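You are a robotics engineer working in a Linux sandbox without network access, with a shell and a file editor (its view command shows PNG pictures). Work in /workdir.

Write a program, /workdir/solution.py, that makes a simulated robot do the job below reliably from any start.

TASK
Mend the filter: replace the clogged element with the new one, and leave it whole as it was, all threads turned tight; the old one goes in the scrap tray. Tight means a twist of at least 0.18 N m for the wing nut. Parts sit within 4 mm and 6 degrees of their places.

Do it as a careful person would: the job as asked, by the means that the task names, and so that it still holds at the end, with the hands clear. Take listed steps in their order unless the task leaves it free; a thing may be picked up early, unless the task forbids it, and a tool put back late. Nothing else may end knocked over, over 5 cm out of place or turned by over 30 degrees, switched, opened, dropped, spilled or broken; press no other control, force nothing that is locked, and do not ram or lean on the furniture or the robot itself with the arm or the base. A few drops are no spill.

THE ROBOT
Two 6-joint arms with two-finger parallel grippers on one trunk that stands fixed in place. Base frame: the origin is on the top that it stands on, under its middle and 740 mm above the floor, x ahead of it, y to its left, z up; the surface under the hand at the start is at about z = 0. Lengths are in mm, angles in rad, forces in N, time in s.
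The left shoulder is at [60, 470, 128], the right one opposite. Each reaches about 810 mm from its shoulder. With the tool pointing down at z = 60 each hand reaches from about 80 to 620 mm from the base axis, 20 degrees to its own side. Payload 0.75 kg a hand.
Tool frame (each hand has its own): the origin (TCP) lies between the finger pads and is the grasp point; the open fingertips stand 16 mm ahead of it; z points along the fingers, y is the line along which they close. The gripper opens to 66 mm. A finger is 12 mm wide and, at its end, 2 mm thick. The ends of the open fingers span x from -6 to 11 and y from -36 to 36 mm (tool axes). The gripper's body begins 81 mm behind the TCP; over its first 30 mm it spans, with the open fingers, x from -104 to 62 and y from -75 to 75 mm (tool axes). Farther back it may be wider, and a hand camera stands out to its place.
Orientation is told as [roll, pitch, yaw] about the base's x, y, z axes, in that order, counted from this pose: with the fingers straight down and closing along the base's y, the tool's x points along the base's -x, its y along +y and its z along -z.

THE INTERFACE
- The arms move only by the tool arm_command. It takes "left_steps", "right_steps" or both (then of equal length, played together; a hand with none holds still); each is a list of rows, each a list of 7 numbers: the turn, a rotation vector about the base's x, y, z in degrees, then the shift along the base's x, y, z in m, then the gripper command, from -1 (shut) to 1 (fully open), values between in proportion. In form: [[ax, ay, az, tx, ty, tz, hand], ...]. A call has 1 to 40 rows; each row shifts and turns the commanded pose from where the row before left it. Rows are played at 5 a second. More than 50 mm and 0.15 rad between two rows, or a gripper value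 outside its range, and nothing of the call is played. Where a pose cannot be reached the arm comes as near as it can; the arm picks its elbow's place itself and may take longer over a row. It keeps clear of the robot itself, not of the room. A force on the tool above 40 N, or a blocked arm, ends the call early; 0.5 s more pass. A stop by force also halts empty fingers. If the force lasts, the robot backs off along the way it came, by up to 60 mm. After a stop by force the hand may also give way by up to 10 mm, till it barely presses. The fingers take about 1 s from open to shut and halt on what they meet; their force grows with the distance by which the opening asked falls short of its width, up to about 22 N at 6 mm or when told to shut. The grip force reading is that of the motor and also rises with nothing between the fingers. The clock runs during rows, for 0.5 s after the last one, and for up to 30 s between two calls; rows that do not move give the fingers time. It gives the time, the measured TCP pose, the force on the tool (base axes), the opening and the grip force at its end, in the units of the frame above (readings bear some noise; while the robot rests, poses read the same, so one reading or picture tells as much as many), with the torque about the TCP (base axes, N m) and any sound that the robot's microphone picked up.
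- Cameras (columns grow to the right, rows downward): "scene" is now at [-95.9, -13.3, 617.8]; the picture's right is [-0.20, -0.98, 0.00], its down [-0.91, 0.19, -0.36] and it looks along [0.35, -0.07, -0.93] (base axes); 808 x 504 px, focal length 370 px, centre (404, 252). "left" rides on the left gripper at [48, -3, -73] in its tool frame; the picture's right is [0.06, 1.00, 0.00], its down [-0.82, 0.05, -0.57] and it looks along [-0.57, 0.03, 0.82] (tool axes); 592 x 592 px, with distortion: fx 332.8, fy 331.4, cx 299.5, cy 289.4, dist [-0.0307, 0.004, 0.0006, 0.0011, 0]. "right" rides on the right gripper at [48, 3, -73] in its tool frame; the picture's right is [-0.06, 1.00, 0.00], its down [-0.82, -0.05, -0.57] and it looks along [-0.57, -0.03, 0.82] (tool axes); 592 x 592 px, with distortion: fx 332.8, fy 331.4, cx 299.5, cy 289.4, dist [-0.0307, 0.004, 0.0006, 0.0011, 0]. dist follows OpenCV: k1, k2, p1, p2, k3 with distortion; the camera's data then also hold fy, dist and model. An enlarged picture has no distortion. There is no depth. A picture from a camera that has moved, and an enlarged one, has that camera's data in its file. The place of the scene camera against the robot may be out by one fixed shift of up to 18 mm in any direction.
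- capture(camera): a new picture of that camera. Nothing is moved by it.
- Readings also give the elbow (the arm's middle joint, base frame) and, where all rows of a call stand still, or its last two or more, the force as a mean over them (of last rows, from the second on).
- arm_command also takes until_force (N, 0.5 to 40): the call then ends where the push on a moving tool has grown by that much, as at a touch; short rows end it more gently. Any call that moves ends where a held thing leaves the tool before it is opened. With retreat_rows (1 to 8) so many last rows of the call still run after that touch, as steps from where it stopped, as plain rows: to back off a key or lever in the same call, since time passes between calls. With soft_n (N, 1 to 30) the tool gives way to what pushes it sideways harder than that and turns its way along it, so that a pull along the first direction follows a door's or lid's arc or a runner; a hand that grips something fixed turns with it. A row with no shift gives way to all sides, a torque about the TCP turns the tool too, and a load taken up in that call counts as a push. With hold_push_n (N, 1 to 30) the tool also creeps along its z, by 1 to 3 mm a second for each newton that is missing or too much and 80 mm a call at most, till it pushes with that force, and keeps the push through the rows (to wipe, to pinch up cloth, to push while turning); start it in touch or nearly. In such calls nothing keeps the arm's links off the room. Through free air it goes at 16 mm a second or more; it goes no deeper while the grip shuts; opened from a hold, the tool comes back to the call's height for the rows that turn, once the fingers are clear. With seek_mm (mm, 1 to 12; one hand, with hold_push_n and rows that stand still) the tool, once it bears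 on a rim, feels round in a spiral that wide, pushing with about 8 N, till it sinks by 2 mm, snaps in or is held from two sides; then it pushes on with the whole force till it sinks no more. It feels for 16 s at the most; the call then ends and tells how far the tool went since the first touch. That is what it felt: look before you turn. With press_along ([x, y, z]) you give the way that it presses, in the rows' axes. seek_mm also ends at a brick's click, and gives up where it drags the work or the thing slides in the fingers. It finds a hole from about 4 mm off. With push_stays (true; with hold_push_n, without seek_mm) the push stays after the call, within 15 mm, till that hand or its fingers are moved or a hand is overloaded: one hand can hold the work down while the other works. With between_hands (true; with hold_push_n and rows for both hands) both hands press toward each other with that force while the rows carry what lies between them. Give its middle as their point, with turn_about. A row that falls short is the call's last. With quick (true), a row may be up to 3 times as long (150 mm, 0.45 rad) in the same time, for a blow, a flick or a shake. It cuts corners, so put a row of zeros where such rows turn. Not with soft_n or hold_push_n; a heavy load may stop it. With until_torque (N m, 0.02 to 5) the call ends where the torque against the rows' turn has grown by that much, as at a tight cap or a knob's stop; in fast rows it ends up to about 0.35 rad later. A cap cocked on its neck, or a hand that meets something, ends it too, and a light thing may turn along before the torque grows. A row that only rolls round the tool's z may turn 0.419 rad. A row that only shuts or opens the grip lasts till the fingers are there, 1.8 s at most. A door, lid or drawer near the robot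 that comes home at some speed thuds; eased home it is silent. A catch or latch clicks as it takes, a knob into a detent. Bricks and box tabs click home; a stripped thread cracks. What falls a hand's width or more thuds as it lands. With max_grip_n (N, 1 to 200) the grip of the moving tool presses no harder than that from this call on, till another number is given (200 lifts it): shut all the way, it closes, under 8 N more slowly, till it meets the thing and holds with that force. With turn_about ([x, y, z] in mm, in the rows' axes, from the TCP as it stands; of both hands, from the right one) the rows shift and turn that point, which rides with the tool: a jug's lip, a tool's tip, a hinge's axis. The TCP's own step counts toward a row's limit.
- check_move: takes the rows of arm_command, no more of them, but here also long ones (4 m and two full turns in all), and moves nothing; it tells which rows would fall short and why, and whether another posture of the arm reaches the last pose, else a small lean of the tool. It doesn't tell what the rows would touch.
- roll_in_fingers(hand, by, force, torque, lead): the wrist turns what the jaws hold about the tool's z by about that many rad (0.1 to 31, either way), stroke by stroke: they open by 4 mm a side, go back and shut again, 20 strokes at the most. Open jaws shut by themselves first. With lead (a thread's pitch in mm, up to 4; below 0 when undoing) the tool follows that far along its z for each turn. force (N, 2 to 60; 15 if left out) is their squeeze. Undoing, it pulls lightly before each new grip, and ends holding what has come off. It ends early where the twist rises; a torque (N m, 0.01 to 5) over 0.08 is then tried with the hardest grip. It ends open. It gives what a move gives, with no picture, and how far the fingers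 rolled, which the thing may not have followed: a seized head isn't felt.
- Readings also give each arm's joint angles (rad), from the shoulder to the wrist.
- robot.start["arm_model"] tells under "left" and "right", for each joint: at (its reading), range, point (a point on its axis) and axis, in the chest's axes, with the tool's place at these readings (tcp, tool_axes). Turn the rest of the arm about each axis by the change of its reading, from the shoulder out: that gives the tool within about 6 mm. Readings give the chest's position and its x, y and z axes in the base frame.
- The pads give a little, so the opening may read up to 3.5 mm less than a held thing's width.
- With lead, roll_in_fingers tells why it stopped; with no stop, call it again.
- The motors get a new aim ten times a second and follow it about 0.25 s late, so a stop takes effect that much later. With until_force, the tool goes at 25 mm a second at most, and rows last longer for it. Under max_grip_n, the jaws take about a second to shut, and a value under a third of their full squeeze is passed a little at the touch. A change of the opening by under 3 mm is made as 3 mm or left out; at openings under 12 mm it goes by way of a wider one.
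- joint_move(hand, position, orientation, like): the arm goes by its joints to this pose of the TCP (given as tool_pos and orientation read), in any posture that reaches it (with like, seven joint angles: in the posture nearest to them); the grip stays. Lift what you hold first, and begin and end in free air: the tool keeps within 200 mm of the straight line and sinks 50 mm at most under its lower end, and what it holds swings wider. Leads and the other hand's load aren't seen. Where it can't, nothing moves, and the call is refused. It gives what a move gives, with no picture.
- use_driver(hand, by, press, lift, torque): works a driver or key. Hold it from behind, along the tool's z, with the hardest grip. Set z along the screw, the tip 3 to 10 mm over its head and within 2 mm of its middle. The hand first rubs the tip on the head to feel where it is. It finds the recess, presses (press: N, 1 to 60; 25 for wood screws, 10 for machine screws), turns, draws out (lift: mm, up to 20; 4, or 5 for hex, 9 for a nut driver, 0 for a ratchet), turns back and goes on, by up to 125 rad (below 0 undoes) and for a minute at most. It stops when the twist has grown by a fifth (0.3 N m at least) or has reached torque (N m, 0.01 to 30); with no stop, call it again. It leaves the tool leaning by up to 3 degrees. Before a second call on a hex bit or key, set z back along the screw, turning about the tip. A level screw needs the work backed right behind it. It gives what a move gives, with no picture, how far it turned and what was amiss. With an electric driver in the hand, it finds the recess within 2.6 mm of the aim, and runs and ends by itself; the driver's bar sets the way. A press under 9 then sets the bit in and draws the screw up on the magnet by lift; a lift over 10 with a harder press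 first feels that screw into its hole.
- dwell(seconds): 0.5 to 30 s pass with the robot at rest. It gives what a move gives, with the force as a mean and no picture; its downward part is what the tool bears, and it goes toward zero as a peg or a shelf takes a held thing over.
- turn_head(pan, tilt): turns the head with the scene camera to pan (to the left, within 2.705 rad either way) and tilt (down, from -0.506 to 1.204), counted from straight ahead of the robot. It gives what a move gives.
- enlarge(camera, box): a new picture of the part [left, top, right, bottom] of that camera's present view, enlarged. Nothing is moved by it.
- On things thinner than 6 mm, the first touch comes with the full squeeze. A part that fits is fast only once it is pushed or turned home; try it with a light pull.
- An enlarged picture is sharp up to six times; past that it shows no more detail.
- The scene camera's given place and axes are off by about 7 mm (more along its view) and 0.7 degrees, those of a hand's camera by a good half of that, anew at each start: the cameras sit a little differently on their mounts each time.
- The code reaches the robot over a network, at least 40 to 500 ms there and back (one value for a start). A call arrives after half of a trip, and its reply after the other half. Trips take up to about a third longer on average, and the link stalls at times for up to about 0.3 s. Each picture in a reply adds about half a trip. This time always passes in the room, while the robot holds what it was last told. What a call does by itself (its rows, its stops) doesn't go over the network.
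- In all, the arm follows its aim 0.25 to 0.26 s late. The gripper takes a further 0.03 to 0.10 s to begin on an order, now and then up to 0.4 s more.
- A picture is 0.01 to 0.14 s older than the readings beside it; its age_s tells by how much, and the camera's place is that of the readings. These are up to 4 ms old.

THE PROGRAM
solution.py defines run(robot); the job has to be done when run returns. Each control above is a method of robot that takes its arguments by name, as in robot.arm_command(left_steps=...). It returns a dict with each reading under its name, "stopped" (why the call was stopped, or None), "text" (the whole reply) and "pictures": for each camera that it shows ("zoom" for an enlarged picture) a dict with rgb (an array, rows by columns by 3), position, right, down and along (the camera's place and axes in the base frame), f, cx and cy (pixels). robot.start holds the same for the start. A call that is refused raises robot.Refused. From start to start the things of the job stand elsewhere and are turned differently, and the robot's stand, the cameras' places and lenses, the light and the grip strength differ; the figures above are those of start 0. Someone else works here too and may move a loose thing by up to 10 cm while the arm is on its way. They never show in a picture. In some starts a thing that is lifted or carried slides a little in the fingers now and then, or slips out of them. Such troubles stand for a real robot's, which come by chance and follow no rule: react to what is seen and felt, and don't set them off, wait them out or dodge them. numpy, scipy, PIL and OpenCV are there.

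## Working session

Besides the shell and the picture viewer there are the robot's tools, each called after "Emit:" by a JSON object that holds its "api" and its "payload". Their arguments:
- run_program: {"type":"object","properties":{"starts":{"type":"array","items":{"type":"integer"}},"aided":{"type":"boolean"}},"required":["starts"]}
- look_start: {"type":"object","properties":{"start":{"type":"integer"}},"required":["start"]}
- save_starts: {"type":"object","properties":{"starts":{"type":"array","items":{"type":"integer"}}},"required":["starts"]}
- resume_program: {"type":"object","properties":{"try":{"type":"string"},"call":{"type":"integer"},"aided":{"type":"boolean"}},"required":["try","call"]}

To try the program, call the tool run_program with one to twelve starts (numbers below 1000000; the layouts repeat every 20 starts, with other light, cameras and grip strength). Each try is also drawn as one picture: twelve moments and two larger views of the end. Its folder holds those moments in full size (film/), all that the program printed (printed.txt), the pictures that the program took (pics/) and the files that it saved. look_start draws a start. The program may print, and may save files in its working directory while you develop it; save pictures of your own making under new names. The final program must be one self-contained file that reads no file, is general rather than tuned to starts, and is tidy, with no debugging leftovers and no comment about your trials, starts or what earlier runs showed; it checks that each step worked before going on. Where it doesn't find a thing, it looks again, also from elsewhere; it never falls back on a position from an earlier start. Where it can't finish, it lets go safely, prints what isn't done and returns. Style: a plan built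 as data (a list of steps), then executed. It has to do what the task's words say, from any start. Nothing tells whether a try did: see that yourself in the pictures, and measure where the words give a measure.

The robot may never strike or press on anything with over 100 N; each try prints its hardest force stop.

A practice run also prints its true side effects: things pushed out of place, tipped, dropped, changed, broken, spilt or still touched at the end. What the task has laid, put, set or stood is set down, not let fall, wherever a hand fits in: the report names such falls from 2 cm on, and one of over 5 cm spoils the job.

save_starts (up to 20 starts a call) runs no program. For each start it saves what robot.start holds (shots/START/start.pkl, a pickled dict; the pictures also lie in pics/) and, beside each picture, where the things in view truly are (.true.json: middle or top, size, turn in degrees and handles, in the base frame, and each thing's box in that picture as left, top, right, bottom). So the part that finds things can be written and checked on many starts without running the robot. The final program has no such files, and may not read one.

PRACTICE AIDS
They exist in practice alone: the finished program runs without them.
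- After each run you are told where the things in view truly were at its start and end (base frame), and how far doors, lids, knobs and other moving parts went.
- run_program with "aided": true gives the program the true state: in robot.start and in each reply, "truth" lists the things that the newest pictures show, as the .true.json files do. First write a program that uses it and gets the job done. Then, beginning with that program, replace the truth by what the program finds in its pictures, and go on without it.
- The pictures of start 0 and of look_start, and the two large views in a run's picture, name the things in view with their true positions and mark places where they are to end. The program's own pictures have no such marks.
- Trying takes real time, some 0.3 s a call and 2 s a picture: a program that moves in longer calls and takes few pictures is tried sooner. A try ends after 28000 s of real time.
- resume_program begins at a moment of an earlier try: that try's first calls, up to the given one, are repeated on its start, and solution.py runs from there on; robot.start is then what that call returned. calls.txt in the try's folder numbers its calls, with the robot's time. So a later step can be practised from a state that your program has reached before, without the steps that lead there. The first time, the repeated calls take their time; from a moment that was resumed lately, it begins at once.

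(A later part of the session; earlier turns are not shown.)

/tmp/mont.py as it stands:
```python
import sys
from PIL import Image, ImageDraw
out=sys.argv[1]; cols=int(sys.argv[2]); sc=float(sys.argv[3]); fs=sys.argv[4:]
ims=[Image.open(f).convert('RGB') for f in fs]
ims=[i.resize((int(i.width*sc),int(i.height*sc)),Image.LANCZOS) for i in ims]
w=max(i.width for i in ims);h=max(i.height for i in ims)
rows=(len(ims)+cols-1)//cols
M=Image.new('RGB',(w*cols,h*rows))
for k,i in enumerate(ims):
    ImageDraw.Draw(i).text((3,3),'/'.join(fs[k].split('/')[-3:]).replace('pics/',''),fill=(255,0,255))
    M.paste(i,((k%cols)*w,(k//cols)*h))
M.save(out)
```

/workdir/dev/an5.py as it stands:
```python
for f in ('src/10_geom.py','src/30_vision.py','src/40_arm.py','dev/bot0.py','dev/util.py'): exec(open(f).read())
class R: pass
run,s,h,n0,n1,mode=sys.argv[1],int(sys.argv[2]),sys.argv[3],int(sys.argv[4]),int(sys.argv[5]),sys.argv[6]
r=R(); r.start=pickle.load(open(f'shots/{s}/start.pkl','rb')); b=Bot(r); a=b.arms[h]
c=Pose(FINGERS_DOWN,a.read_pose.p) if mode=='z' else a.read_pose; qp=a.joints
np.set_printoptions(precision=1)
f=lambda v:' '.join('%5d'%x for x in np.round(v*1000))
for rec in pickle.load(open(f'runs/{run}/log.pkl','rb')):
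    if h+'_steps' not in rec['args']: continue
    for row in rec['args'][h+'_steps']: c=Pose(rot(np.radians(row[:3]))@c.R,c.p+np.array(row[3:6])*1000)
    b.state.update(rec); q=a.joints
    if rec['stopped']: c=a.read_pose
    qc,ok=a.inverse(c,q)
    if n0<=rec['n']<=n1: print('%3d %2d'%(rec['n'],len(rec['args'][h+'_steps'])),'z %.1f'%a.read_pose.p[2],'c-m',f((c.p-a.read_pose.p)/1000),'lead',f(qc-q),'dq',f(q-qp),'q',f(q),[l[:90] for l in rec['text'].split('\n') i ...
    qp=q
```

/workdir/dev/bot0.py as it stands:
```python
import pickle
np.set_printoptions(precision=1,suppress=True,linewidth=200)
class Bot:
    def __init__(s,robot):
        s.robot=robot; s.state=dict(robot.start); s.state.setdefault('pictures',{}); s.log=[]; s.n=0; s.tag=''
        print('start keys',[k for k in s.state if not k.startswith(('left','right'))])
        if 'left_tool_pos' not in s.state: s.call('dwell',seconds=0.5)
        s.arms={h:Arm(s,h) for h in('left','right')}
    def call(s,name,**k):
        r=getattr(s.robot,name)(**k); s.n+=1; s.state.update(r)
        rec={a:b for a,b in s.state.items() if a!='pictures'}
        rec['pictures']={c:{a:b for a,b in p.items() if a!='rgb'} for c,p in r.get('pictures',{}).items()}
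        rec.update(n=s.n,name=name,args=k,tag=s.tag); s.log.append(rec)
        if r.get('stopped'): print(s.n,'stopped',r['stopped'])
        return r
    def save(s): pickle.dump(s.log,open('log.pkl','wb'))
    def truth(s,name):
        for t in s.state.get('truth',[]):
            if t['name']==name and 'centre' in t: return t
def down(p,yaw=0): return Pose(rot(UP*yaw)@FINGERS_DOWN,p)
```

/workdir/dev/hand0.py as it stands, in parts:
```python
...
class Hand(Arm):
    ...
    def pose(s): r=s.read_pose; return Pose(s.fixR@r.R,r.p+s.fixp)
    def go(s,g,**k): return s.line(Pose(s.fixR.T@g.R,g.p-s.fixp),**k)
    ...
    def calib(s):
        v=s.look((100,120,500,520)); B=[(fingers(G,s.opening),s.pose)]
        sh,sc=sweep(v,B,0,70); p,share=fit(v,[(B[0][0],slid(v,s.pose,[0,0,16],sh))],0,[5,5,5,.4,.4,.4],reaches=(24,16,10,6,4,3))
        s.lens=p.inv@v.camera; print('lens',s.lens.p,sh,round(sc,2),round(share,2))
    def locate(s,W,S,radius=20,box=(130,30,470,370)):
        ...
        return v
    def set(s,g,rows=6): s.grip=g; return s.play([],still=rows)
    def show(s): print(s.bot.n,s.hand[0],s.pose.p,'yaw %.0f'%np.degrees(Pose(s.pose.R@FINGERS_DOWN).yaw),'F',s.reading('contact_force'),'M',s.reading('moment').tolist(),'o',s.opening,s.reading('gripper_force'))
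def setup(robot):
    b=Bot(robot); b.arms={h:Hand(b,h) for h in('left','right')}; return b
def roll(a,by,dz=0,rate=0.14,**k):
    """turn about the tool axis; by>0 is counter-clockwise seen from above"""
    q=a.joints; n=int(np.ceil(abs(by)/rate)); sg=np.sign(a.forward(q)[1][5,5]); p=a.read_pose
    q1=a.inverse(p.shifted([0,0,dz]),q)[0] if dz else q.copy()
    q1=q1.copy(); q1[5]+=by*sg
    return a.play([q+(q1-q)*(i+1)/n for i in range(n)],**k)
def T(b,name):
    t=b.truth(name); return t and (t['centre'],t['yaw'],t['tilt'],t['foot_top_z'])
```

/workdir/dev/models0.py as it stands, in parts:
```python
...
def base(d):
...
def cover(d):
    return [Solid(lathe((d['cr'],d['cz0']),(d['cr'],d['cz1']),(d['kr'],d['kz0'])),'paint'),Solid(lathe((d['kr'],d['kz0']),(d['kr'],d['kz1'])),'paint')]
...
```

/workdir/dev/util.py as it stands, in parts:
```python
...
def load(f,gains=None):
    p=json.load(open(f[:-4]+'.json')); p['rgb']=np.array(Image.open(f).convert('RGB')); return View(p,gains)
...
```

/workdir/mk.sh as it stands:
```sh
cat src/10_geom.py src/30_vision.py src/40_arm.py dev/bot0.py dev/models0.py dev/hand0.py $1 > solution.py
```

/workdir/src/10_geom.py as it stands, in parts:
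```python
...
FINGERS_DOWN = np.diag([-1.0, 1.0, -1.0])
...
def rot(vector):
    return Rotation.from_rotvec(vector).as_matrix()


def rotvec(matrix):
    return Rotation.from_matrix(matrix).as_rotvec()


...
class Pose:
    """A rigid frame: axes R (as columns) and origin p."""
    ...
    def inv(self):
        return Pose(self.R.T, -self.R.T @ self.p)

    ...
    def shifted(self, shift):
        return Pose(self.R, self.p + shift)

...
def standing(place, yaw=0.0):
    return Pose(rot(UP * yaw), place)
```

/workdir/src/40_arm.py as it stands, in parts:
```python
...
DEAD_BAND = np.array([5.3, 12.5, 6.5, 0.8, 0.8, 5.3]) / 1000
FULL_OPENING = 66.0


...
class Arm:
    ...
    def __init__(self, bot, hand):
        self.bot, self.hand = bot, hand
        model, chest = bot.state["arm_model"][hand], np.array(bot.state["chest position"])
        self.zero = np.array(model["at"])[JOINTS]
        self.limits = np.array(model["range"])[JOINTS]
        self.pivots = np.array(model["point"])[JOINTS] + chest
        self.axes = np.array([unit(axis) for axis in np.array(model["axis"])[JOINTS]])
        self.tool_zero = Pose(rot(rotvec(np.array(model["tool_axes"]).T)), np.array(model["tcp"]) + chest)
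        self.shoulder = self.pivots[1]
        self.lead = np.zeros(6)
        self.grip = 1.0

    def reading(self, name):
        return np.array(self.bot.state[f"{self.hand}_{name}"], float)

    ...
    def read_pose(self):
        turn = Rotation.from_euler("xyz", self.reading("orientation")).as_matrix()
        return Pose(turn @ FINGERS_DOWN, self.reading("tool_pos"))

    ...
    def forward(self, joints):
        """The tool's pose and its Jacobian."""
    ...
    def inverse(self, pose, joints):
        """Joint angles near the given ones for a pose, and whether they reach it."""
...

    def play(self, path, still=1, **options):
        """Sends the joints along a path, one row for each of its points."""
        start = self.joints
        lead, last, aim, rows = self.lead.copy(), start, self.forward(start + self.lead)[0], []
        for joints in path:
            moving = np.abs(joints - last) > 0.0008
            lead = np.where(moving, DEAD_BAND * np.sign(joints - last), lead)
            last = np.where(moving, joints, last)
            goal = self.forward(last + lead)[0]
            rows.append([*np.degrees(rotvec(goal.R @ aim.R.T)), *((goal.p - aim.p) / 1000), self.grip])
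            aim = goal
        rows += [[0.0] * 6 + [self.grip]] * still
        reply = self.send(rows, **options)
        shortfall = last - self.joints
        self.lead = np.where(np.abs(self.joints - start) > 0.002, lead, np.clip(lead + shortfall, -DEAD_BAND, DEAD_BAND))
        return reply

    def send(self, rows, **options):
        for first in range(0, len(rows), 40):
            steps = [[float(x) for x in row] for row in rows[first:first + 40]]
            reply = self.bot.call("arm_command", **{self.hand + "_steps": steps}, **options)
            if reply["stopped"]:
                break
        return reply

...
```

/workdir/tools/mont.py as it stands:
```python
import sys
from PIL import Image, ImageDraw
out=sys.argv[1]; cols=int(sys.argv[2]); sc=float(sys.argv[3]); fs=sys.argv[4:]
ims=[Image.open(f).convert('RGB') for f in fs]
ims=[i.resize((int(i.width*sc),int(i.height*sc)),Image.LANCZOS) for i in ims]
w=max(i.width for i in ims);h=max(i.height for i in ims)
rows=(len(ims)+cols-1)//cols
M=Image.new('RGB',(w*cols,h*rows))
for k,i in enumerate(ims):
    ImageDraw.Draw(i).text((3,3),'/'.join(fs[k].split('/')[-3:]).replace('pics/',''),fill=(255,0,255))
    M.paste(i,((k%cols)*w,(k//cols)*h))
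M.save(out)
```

```bash
cd /workdir && python3 dev/an5.py 010_start7 7 right 0 40 z | cut -c1-140; python3 dev/an5.py 010_start7 7 left 0 140 z | cut -c1-140; python3 dev/an5.py 008_start8 8 left 0 40 z | cut -c1-140; python3 dev/an5.py 008_start8 8 left 0 40 m | cut -c1-140; cat runs/010_start7/calls.txt | head -12 | cut -c1-300
```

```text
start keys ['stopped', 'text', 't', 'chest position', 'chest axes', 'head pan, tilt', 'pictures', 'arm_model']
  2 17 z 253.5 c-m     0     1    -2 lead     2    -8    15     0   -24    -3 dq   191  -498   811    21  -327 -1370 q  1236  -251  1756    
  4 10 z 219.0 c-m    -2     4     3 lead     9    -5    -2    -7   -20    14 dq    40   783  -926   -17   161    38 q  1276   532   829    
  6 33 z 198.0 c-m    -1     3    -1 lead     4    -6    14     1   -26    12 dq    21    -2    75   -17   -63  3122 q  1297   530   904   -
  8 10 z 152.9 c-m     4     0    10 lead    -7   -24     6    -1   -17     0 dq   -11   -36   210    26  -214    -2 q  1286   494  1114    
 10  4 z 162.9 c-m     5     3    16 lead    -7   -25   -10    -1   -15    11 dq     1   -15    -9    -7    14     1 q  1287   479  1105    
 11  6 z 165.5 c-m     5     2    13 lead    -8   -21    -9    -2   -12     9 dq     1    -5     0     2    -4     2 q  1288   474  1105    
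 12 24 z 166.4 c-m     5     2    12 lead    -7   -16   -14    -4    -8     0 dq    -2    37   -63     5    71 -3142 q  1285   511  1042    
 13  4 z 166.4 c-m     5     2    18 lead    -7   -26   -16    -4    -8     1 dq     0    10   -16     1    17    -1 q  1285   521  1025    
 15  2 z 166.4 c-m     5     2    18 lead    -8   -25   -17    -2    -7     2 dq     1    -1     1    -2    -1    -1 q  1286   520  1026    
 16  6 z 172.1 c-m     5     3    12 lead    -7   -25     1    -4   -28     3 dq    -1    -1   -18     1    21    -1 q  1285   520  1008    
 17 24 z 180.9 c-m     4     2     3 lead    -7    -2    -9     2    -6    15 dq    -2    42   -99     1    91  3136 q  1283   562   909    
 18  6 z 154.0 c-m     0     2    11 lead     1   -22     1    -1   -15     9 dq    13   -77   217   -26  -211    18 q  1296   485  1126   -
 20  4 z 166.0 c-m     4     2    14 lead    -8   -25    -7     4   -17    -3 dq   -11   -10   -23    19    13   -12 q  1285   475  1103    
 21  6 z 168.2 c-m     6     2    12 lead    -9   -21    -5    -3   -15     0 dq     1    -3    -2     6    -1    -2 q  1286   471  1101    
 22 24 z 168.8 c-m     5     3    12 lead    -5   -15   -14    -9   -13     3 dq    -7    37   -63    14    76 -3148 q  1278   508  1039    
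 23  4 z 168.8 c-m     5     3    17 lead    -5   -22   -22    -8    -9     3 dq     0     8   -13    -1    13     1 q  1279   516  1026    
 25  2 z 168.8 c-m     5     3    17 lead    -5   -22   -22    -8    -9     3 dq     0     0     0     0     0     0 q  1279   516  1026    
 26  6 z 175.4 c-m     3     3    11 lead    -6   -23     2     1   -25     2 dq     1     1   -24    -9    17     0 q  1279   517  1002    
 27 24 z 183.3 c-m     3     1     3 lead    -7    -4    -4     5    -8    15 dq     1    33   -82    -4    74  3140 q  1280   550   920    
 28  6 z 153.2 c-m    -2     2    11 lead     4   -28    10     3   -20    16 dq    17   -61   201   -28  -189    15 q  1297   489  1121   -
 29  6 z 153.3 c-m    -2     2    11 lead     3   -20    -3     3    -9    15 dq     1    -8    12     0   -11     1 q  1298   482  1133   -
 30 24 z 154.9 c-m    -3     0     9 lead     7   -14    -7    -4     9     1 dq    -1    36   -64     0    60 -3135 q  1298   517  1069   -
 31  4 z 154.9 c-m    -2     2    18 lead     6   -30   -11    -1    -1     6 dq     1    16   -27    -3    29    -5 q  1299   534  1042   -
 33  2 z 155.0 c-m    -2     2    18 lead     6   -30   -10    -1    -2     6 dq     0     0     0     0     0     0 q  1299   534  1042   -
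 34  6 z 158.2 c-m     0     3    15 lead     3   -30     1    -2   -23     7 dq     3     0   -11     1    21    -1 q  1302   534  1031   -
 35 24 z 170.0 c-m     5     3     3 lead   -10     5   -19     3    -2    12 dq    11    28   -86    -3    90  3145 q  1313   563   945   -
 36  3 z 156.2 c-m     3     1    10 lead    -8   -22     5     4   -19     5 dq   -26   -81   179     6  -193    -9 q  1287   482  1124   -
 37  6 z 156.3 c-m     7     0     9 lead   -14   -22     4    -1   -20     6 dq     6    -1     1     5     1    -1 q  1293   481  1125    
 38 24 z 158.1 c-m     7    -3     8 lead   -11   -19     5   -12    -7    -1 dq    -4    48   -85    14    80 -3137 q  1288   529  1040    
 39  4 z 158.2 c-m     8    -1    16 lead   -12   -24   -14   -10     1     1 dq     1     6   -11    -2    11    -2 q  1290   535  1030    
start keys ['stopped', 'text', 't', 'chest position', 'chest axes', 'head pan, tilt', 'pictures', 'arm_model']
  1 12 z 324.0 c-m    -2     3    -3 lead   -15   -17    24     6   -13   -13 dq  -690  -617   611     9   -26  -677 q   348  -469  1696    
start keys ['stopped', 'text', 't', 'chest position', 'chest axes', 'head pan, tilt', 'pictures', 'arm_model']
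  2 17 z 249.6 c-m     0    -1    -5 lead     0     0    16     4   -21   -14 dq   776   -80   307    12  -237  -786 q  1241  -241  1760    
  4  9 z 224.0 c-m     5    -1     3 lead    -6    -4    -4    -2   -16    -6 dq  -251   535  -568    -2    34  -259 q   991   294  1191    
  6  3 z 198.7 c-m     1     1     8 lead    -4   -21     4     2   -12     3 dq   -16   -49   158    56  -153     7 q   975   244  1349    
  8  2 z 196.0 c-m     1    -4     3 lead     2    -3    -7     4   -15     1 dq     6    15   -13     2    13     7 q   981   260  1336    
 10  5 z 190.2 c-m    -2     0     9 lead     3   -29    13     2   -18     1 dq    25    -1    20   -55   -48   865 q  1006   259  1356    
 12  5 z 192.5 c-m     0    -4     7 lead     6   -13    -3    -4   -19     9 dq    28    -4    -2   -62    25   865 q  1034   255  1354   -
 14  5 z 196.8 c-m     0    -4     3 lead     7    -6     0    -5   -20    12 dq    12    38   -69   -29    84   846 q  1047   293  1285   -
 16  5 z 190.5 c-m     3     2     9 lead    -6   -25     7    -2   -16    -6 dq     0   -26    59    26   -86  -831 q  1046   267  1343   -
 18  5 z 191.6 c-m     3     2     8 lead   -10   -25    12     4   -23    -7 dq   -28   -12    13    63   -17  -872 q  1018   255  1357    
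 20  5 z 195.6 c-m     5    -1     4 lead   -10    -6    -3     5   -15   -11 dq   -26     8   -24    56    44  -862 q   992   263  1332    
 22  5 z 196.2 c-m     4    -2     3 lead    -6    -4    -4     1   -14    -9 dq    -7    48   -72    12    90  -838 q   985   311  1261    
 24  5 z 196.2 c-m    -1    -3     3 lead     6    -8     1    -2   -13    -8 dq     8    43   -65   -40    70  -819 q   993   355  1195    
 26  5 z 196.7 c-m    -1    -2     3 lead     5   -11     7    -3   -19    -5 dq    30     6   -10   -65    10  -815 q  1023   360  1185   -
 28  5 z 196.3 c-m     3     2     3 lead    -9   -16    13     3   -18     8 dq   -15     2    -1    60    -5   800 q  1008   362  1184    
 30  5 z 190.1 c-m     3     2     9 lead    -8   -26     8     2   -15     6 dq   -20   -29    64    44   -74   819 q   987   333  1248    
 32  5 z 190.9 c-m    -1     1     8 lead     0   -26    10     0   -14     2 dq    -5   -50    71    -5   -92   841 q   982   283  1319    
 34  4 z 190.5 c-m     3     3     8 lead   -10   -29    15     3   -21    -7 dq    -7   -47    69    -6   -42    -5 q   975   236  1388    
 36  6 z 172.4 c-m    -2    -3    -2 lead     6    -1     7     5   -15     1 dq    -2    19    33     1   -47     5 q   972   255  1421    
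 38  3 z 165.1 c-m    -2    -3    -1 lead     4     0     5     5   -14    -1 dq     6     7    15     1   -19     2 q   978   262  1436    
 40  6 z 162.8 c-m    -2    -3     1 lead     5    -5     5     6   -12    -2 dq    -1     5     0    -1    -2     1 q   977   267  1436    
start keys ['stopped', 'text', 't', 'chest position', 'chest axes', 'head pan, tilt', 'pictures', 'arm_model']
  2 17 z 249.6 c-m     0    -1    -5 lead     9     8     9   -10   -10    -7 dq   776   -80   307    12  -237  -786 q  1241  -241  1760    
  4  9 z 224.0 c-m     5    -1     3 lead     1     3   -14   -19    -4    -3 dq  -251   535  -568    -2    34  -259 q   991   294  1191    
  6  3 z 198.7 c-m     1     1     8 lead     3   -15    -6   -15     0     9 dq   -16   -49   158    56  -153     7 q   975   244  1349    
  8  2 z 196.0 c-m     1    -4     3 lead     9     4   -17   -12    -3     8 dq     6    15   -13     2    13     7 q   981   260  1336    
 10  5 z 190.2 c-m    -2     0     9 lead     5   -17    -6    -2     6     2 dq    25    -1    20   -55   -48   865 q  1006   259  1356    
 12  5 z 192.5 c-m     0    -4     7 lead     0    -3   -19     7     1     1 dq    28    -4    -2   -62    25   865 q  1034   255  1354   -
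 14  5 z 196.8 c-m     0    -4     3 lead    -2    -5    -2    13   -18     1 dq    12    38   -69   -29    84   846 q  1047   293  1285   -
 16  5 z 190.5 c-m     3     2     9 lead   -12   -14    -9    10     4   -14 dq     0   -26    59    26   -86  -831 q  1046   267  1343   -
 18  5 z 191.6 c-m     3     2     8 lead    -8   -13    -7     0     1    -7 dq   -28   -12    13    63   -17  -872 q  1018   255  1357    
 20  5 z 195.6 c-m     5    -1     4 lead    -3     0   -13   -11    -3    -4 dq   -26     8   -24    56    44  -862 q   992   263  1332    
 22  5 z 196.2 c-m     4    -2     3 lead     1    -9     1   -16   -22    -4 dq    -7    48   -72    12    90  -838 q   985   311  1261    
 24  5 z 196.2 c-m    -1    -3     3 lead     9   -21    20    -9   -36    -8 dq     8    43   -65   -40    70  -819 q   993   355  1195    
 26  5 z 196.7 c-m    -1    -2     3 lead     2   -24    26     4   -41   -10 dq    30     6   -10   -65    10  -815 q  1023   360  1185   -
 28  5 z 196.3 c-m     3     2     3 lead    -6   -29    31    -4   -41     8 dq   -15     2    -1    60    -5   800 q  1008   362  1184    
 30  5 z 190.1 c-m     3     2     9 lead    -1   -31    14   -15   -23    11 dq   -20   -29    64    44   -74   819 q   987   333  1248    
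 32  5 z 190.9 c-m    -1     1     8 lead     8   -20     0   -17    -2     9 dq    -5   -50    71    -5   -92   841 q   982   283  1319    
 34  4 z 190.5 c-m     3     3     8 lead    -2   -23     6   -14    -9     1 dq    -7   -47    69    -6   -42    -5 q   975   236  1388    
 36  6 z 172.4 c-m    -2    -3    -2 lead    13     5    -2   -11    -3     9 dq    -2    19    33     1   -47     5 q   972   255  1421    
 38  3 z 165.1 c-m    -2    -3    -1 lead    12     6    -4   -11    -3     7 dq     6     7    15     1   -19     2 q   978   262  1436    
 40  6 z 162.8 c-m    -2    -3     1 lead    13     1    -5   -11     0     6 dq    -1     5     0    -1    -2     1 q   977   267  1436    
1 3.0 s arm_command
2 7.1 s arm_command
3 7.2 s enlarge
4 9.9 s arm_command
5 10.0 s enlarge
6 17.4 s arm_command
7 17.5 s enlarge
8 20.2 s arm_command
9 20.4 s enlarge
10 21.9 s arm_command
11 24.5 s arm_command
12 29.9 s arm_command
```

```bash
cd /workdir && cat > dev/an6.py <<'E'
for f in ('src/10_geom.py','src/30_vision.py','src/40_arm.py','dev/bot0.py','dev/util.py'): exec(open(f).read())
from scipy.optimize import least_squares
class R: pass
np.set_printoptions(precision=2)
for run,s,h,nmax in (('010_start7',7,'right',45),('008_start8',8,'left',99),('008_start7',7,'right',99),('007_start7',7,'right',99),('007_start8',8,'left',99)):
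    r=R(); r.start=pickle.load(open(f'shots/{s}/start.pkl','rb')); b=Bot(r); a=b.arms[h]
    c=Pose(FINGERS_DOWN,a.read_pose.p); data=[]
    for rec in pickle.load(open(f'runs/{run}/log.pkl','rb')):
        if h+'_steps' not in rec['args']:
            if rec['name']=='roll_in_fingers': break
            continue
        if rec['stopped'] or rec['n']>nmax or 'out of reach' in rec['text']: break
        for row in rec['args'][h+'_steps']: c=Pose(rot(np.radians(row[:3]))@c.R,c.p+np.array(row[3:6])*1000)
        b.state.update(rec); q=a.joints; J=a.forward(q)[1]
        tau=J.T@np.r_[a.reading('contact_force')/1000,a.reading('moment')]
        data.append((a.inverse(c,q)[0]-q,np.linalg.inv(J),tau,q))
    L=np.array([d[0] for d in data]); Ji=np.array([d[1] for d in data]); Tq=np.array([d[2] for d in data])
    print(run,len(L))
    for j in range(6):
        A=np.column_stack([L[:,j],np.ones(len(L))]); x=np.linalg.lstsq(A,Tq[:,j],rcond=None)[0]
        print('  J',j,'k %.1f'%x[0],'lead at zero %.1f'%(-x[1]/x[0]*1000),'res tau %.3f'%np.std(A@x-Tq[:,j]),'std tau %.3f'%np.std(Tq[:,j]),'mean tau %.2f'%np.mean(Tq[:,j]),'std lead %.1f'%(np.std(L[:,j])*1000))
E
python3 dev/an6.py
```

```text
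start keys ['stopped', 'text', 't', 'chest position', 'chest axes', 'head pan, tilt', 'pictures', 'arm_model']
010_start7 35
  J 0 k -59.1 lead at zero -0.6 res tau 0.257 std tau 0.443 mean tau 0.20 std lead 6.1
  J 1 k -90.1 lead at zero -1.5 res tau 1.961 std tau 2.124 mean tau 1.56 std lead 9.1
  J 2 k -182.4 lead at zero -0.6 res tau 1.792 std tau 2.505 mean tau 0.76 std lead 9.6
  J 3 k -15.9 lead at zero 2.8 res tau 0.174 std tau 0.189 mean tau 0.07 std lead 4.7
  J 4 k 23.8 lead at zero -4.7 res tau 1.187 std tau 1.205 mean tau -0.18 std lead 8.7
  J 5 k -11.6 lead at zero 7.4 res tau 0.037 std tau 0.077 mean tau 0.01 std lead 5.8
start keys ['stopped', 'text', 't', 'chest position', 'chest axes', 'head pan, tilt', 'pictures', 'arm_model']
008_start8 20
  J 0 k -40.0 lead at zero -2.7 res tau 0.216 std tau 0.328 mean tau -0.06 std lead 6.2
  J 1 k -2.6 lead at zero 27.2 res tau 0.561 std tau 0.562 mean tau 0.10 std lead 10.4
  J 2 k -182.4 lead at zero 5.2 res tau 1.034 std tau 1.617 mean tau 0.00 std lead 6.8
  J 3 k -12.4 lead at zero -0.1 res tau 0.150 std tau 0.156 mean tau -0.02 std lead 3.3
  J 4 k 14.3 lead at zero -14.3 res tau 1.088 std tau 1.088 mean tau -0.03 std lead 3.1
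  J 5 k -8.0 lead at zero -1.4 res tau 0.040 std tau 0.068 mean tau 0.00 std lead 6.8
start keys ['stopped', 'text', 't', 'chest position', 'chest axes', 'head pan, tilt', 'pictures', 'arm_model']
008_start7 20
  J 0 k -19.8 lead at zero -3.8 res tau 0.236 std tau 0.260 mean tau -0.07 std lead 5.5
  J 1 k 39.5 lead at zero -18.7 res tau 0.763 std tau 0.916 mean tau 0.00 std lead 12.8
  J 2 k -195.8 lead at zero 10.4 res tau 1.082 std tau 2.244 mean tau -0.55 std lead 10.0
  J 3 k 2.1 lead at zero 21.7 res tau 0.107 std tau 0.108 mean tau -0.05 std lead 2.8
  J 4 k 270.8 lead at zero -21.4 res tau 1.202 std tau 1.696 mean tau -0.46 std lead 4.4
  J 5 k -8.5 lead at zero 7.5 res tau 0.038 std tau 0.077 mean tau 0.01 std lead 7.9
start keys ['stopped', 'text', 't', 'chest position', 'chest axes', 'head pan, tilt', 'pictures', 'arm_model']
007_start7 81
  J 0 k -20.7 lead at zero -1.5 res tau 0.225 std tau 0.255 mean tau -0.02 std lead 5.9
  J 1 k 23.7 lead at zero -20.8 res tau 0.774 std tau 0.841 mean tau 0.10 std lead 13.8
  J 2 k -163.6 lead at zero 9.8 res tau 1.448 std tau 2.240 mean tau -0.18 std lead 10.4
  J 3 k 1.9 lead at zero 1.2 res tau 0.117 std tau 0.117 mean tau -0.00 std lead 2.5
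  J 4 k 59.3 lead at zero -19.6 res tau 1.712 std tau 1.735 mean tau -0.21 std lead 4.7
  J 5 k -10.8 lead at zero 6.5 res tau 0.039 std tau 0.078 mean tau 0.01 std lead 6.2
start keys ['stopped', 'text', 't', 'chest position', 'chest axes', 'head pan, tilt', 'pictures', 'arm_model']
007_start8 75
  J 0 k -37.3 lead at zero -1.3 res tau 0.213 std tau 0.312 mean tau -0.00 std lead 6.1
  J 1 k 0.2 lead at zero -962.8 res tau 0.686 std tau 0.686 mean tau 0.24 std lead 12.2
  J 2 k -161.8 lead at zero 0.7 res tau 1.121 std tau 1.839 mean tau -0.11 std lead 9.0
  J 3 k 12.8 lead at zero -0.1 res tau 0.133 std tau 0.138 mean tau 0.01 std lead 2.9
  J 4 k 58.3 lead at zero -11.5 res tau 1.219 std tau 1.245 mean tau -0.22 std lead 4.3
  J 5 k -10.5 lead at zero -1.4 res tau 0.036 std tau 0.075 mean tau -0.00 std lead 6.3
```

```bash
cd /workdir && ls runs/005_start8/pics | grep png | head -40; python3 tools/mont.py /tmp/a.png 3 0.8 runs/010_start7/pics/009_zoom.png runs/010_start7/pics/011_zoom.png runs/010_start7/pics/153_zoom.png $(ls runs/005_start8/pics/*zoom.png | head -3)
```

```text
000_left.png
000_right.png
000_scene.png
004_left.png
005_zoom.png
009_left.png
010_zoom.png
014_left.png
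015_zoom.png
018_left.png
019_zoom.png
023_left.png
024_zoom.png
028_left.png
029_zoom.png
032_left.png
033_zoom.png
037_left.png
038_zoom.png
041_left.png
042_zoom.png
046_left.png
047_zoom.png
055_left.png
057_left.png
060_left.png
062_left.png
064_left.png
066_left.png
068_left.png
071_left.png
073_left.png
075_left.png
077_left.png
080_left.png
082_left.png
084_left.png
086_left.png
089_left.png
091_left.png
```

View /tmp/a.png

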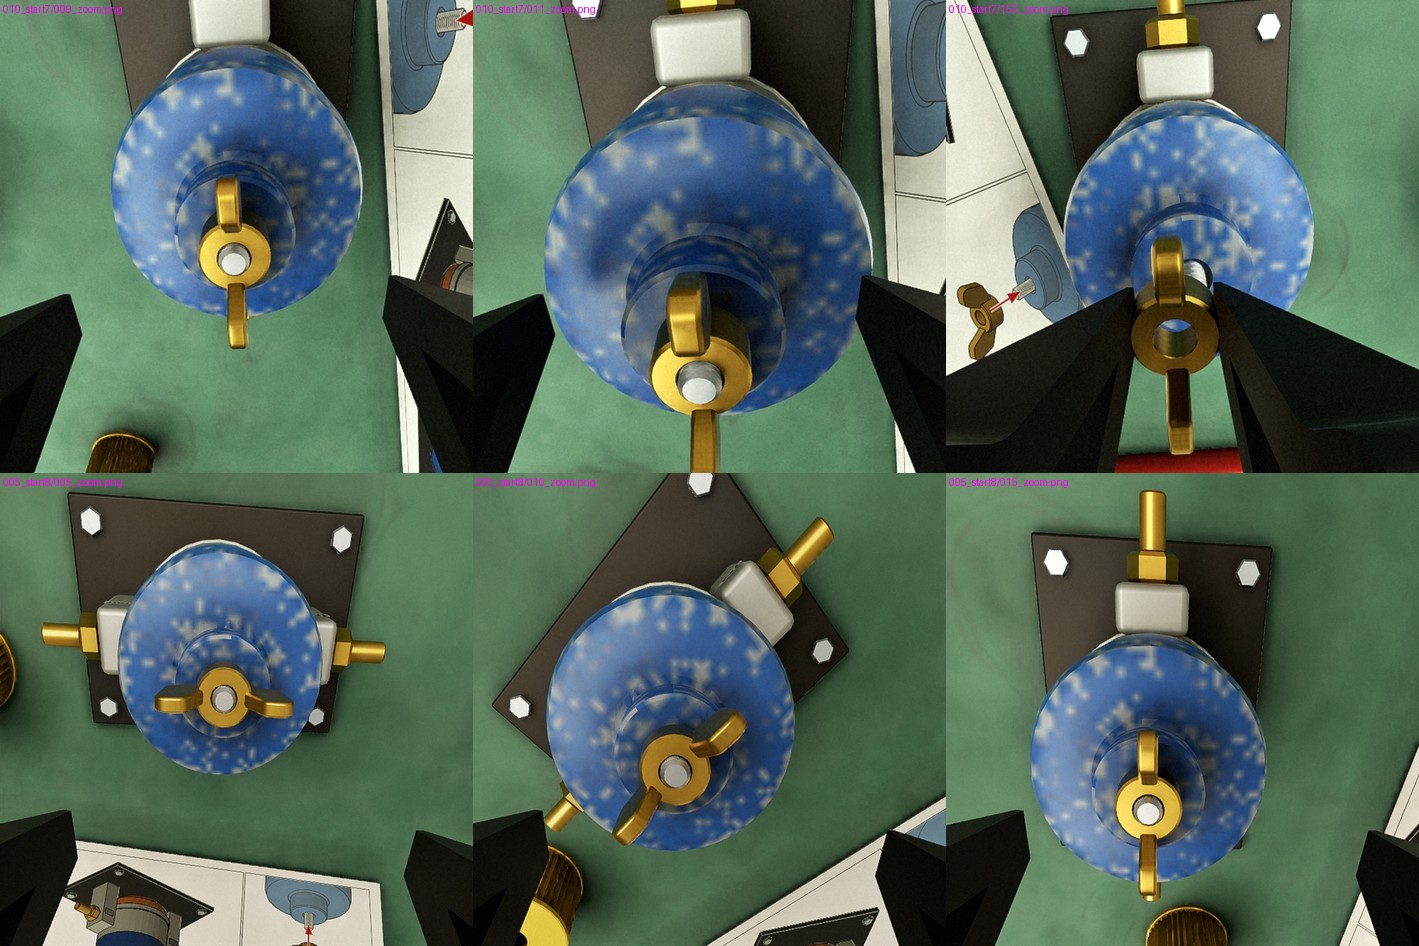

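```bash
cd /workdir && cp src/40_arm.py dev/arm_old.py && python3 - <<'E'
s=open('src/40_arm.py').read()
s=s.replace('''FULL_OPENING = 66.0
''','''SAG = np.array([0.0, -8.0, 0.0, 0.0, -15.0, 0.0]) / 1000
FULL_OPENING = 66.0
''')
s=s.replace('''        self.lead = np.zeros(6)
        self.grip = 1.0
''','''        self.sag = SAG.copy()
        self.command = self.joints + self.sag
        self.grip = 1.0
''')
i=s.index('    def play(')
s=s[:i]+'''    def send(self, commands, still=1, **options):
        """Plays one row for each joint command."""
        aim, rows = self.forward(self.command)[0], []
        for command in commands:
            goal = self.forward(command)[0]
            rows.append([*np.degrees(rotvec(goal.R @ aim.R.T)), *((goal.p - aim.p) / 1000), self.grip])
            aim, self.command = goal, command
        rows += [[0.0] * 6 + [self.grip]] * still
        for first in range(0, len(rows), 40):
            steps = [[float(x) for x in row] for row in rows[first:first + 40]]
            reply = self.bot.call("arm_command", **{self.hand + "_steps": steps}, **options)
            if reply["stopped"]:
                self.command = self.joints
                break
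        return reply

    def follow(self, path, free=True, **options):
        """Takes the joints along a path; in free air it learns how far they sag."""
        last, command, commands = self.joints, self.command, []
        side, run = np.zeros(6), np.zeros(6)
        for joints in path:
            step = np.where(np.abs(joints - last) > 0.0008, joints - last, 0.0)
            run = np.where(step * side < 0, 0.0, run) + np.abs(step)
            side = np.where(step != 0, np.sign(step), side)
            command = np.where(step != 0, joints + self.sag + DEAD_BAND * side, command)
            last = last + step
            commands.append(command)
        reply = self.send(commands, **options)
        if free and not reply["stopped"]:
            shortfall = np.clip(last - self.joints, -0.01, 0.01)
            self.sag = np.clip(self.sag + 0.5 * shortfall * (run > 0.002), SAG - 0.025, SAG + 0.025)
        return reply

    def line(self, goal, step=25.0, **options):
        """Moves the read pose straight to the goal."""
        here, joints = self.read_pose, self.joints
        turn = rotvec(goal.R @ here.R.T)
        count = int(np.ceil(max(np.linalg.norm(goal.p - here.p) / step, np.linalg.norm(turn) / 0.1, 1e-3)))
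        path = []
        for share in np.arange(1, count + 1) / count:
            joints, _ = self.inverse(Pose(rot(turn * share) @ here.R, here.p + share * (goal.p - here.p)), joints)
            path.append(joints)
        return self.follow(path, **options)

    def jump(self, goal, joints):
        """Goes by the joints to a read pose in free air, which also tells the command exactly."""
        joints = self.inverse(goal, joints)[0]
        aim = self.forward(joints + self.sag)[0]
        self.bot.call("joint_move", hand=self.hand, position=[float(x) for x in aim.p],
                      orientation=[float(x) for x in Rotation.from_matrix(aim.R @ FINGERS_DOWN).as_euler("xyz")],
                      like=[float(x) for x in np.insert(joints, 2, 0.0)])
        self.command = joints + self.sag

    def roll(self, by, rate=0.4, **options):
        """Turns the last joint alone; by > 0 is counter-clockwise seen from above."""
        by = by * np.sign(self.forward(self.command)[1][5, 5])
        start, goal = self.command, self.command.copy()
        goal[5] = self.joints[5] + by + DEAD_BAND[5] * np.sign(by)
        count = int(np.ceil(abs(goal[5] - start[5]) / rate))
        return self.send([start + (goal - start) * (k + 1) / count for k in range(count)], **options)

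    def set_opening(self, opening, **options):
        self.grip = 2 * opening / FULL_OPENING - 1
        return self.send([], still=2, **options)
'''
open('src/40_arm.py','w').write(s)
h=open('dev/hand0.py').read()
h=h.replace("    def set(s,g,rows=6): s.grip=g; return s.play([],still=rows)\n","")
i=h.index('def roll('); j=h.index('def T(')
h=h[:i]+h[j:]
h=h.replace("'o',s.opening,s.reading('gripper_force'))","'o',s.opening,s.reading('gripper_force'),'lead',((s.command-s.joints)*1000).round().astype(int),'sag',(s.sag*1000).round().astype(int),'t',s.bot.state['t'])")
open('dev/hand0.py','w').write(h)
E
cat > dev/e8.py <<'E'
def run(robot):
    import os,time
    print(os.getcwd(), os.path.exists('/workdir/mk.sh'), os.path.exists('/workdir/runs/010_start7/log.pkl'))
    b=setup(robot)
    try:
        F=np.array(b.truth('wing nut')['centre'])*[1,1,0]; W=standing(F); S=base(D)+cover(D)
        a=b.arms['right' if F[1]<=0 else 'left']; o=b.arms['left' if F[1]<=0 else 'right']; s=np.sign(a.shoulder[1])
        o.jump(down([250,-400*s,320]),o.joints); o.show(); print(b.state['text'])
        a.jump(down([150,200*s,250],0),a.joints); a.show(); a.calib()
        a.go(down(F+[0,0,230],0)); a.show(); a.locate(W,S,120)
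        a.go(down(F+[0,0,200],0)); a.show(); a.locate(W,S)
        y0=0 if a.joints[5]>0.2 else -np.pi
        if y0: a.roll(y0); a.show(); a.locate(W,S)
        z=168
        a.go(down(F+[0,0,z],y0),step=8); a.show(); a.locate(W,S)
        for i in range(2): a.go(down(F+[0,0,z],y0)); a.show()
        for k in range(15):
            a.set_opening(0); a.show()
            a.roll(np.pi); a.show()
            if k%3==0: a.locate(W,S); print('NUT',k,T(b,'wing nut'))
            a.set_opening(58); a.roll(-np.pi)
            if k%3==0: a.show(); a.locate(W,S); print('NUT',k,T(b,'wing nut'))
        a.locate(W,S); print('NUT',T(b,'wing nut'))
        a.set_opening(0); a.show()
        a.go(a.pose.shifted([0,0,20]),step=4); a.show(); a.locate(W,S); print(T(b,'wing nut'))
    finally: b.save()
E
sh mk.sh dev/e8.py
```

```text
(no output)
```

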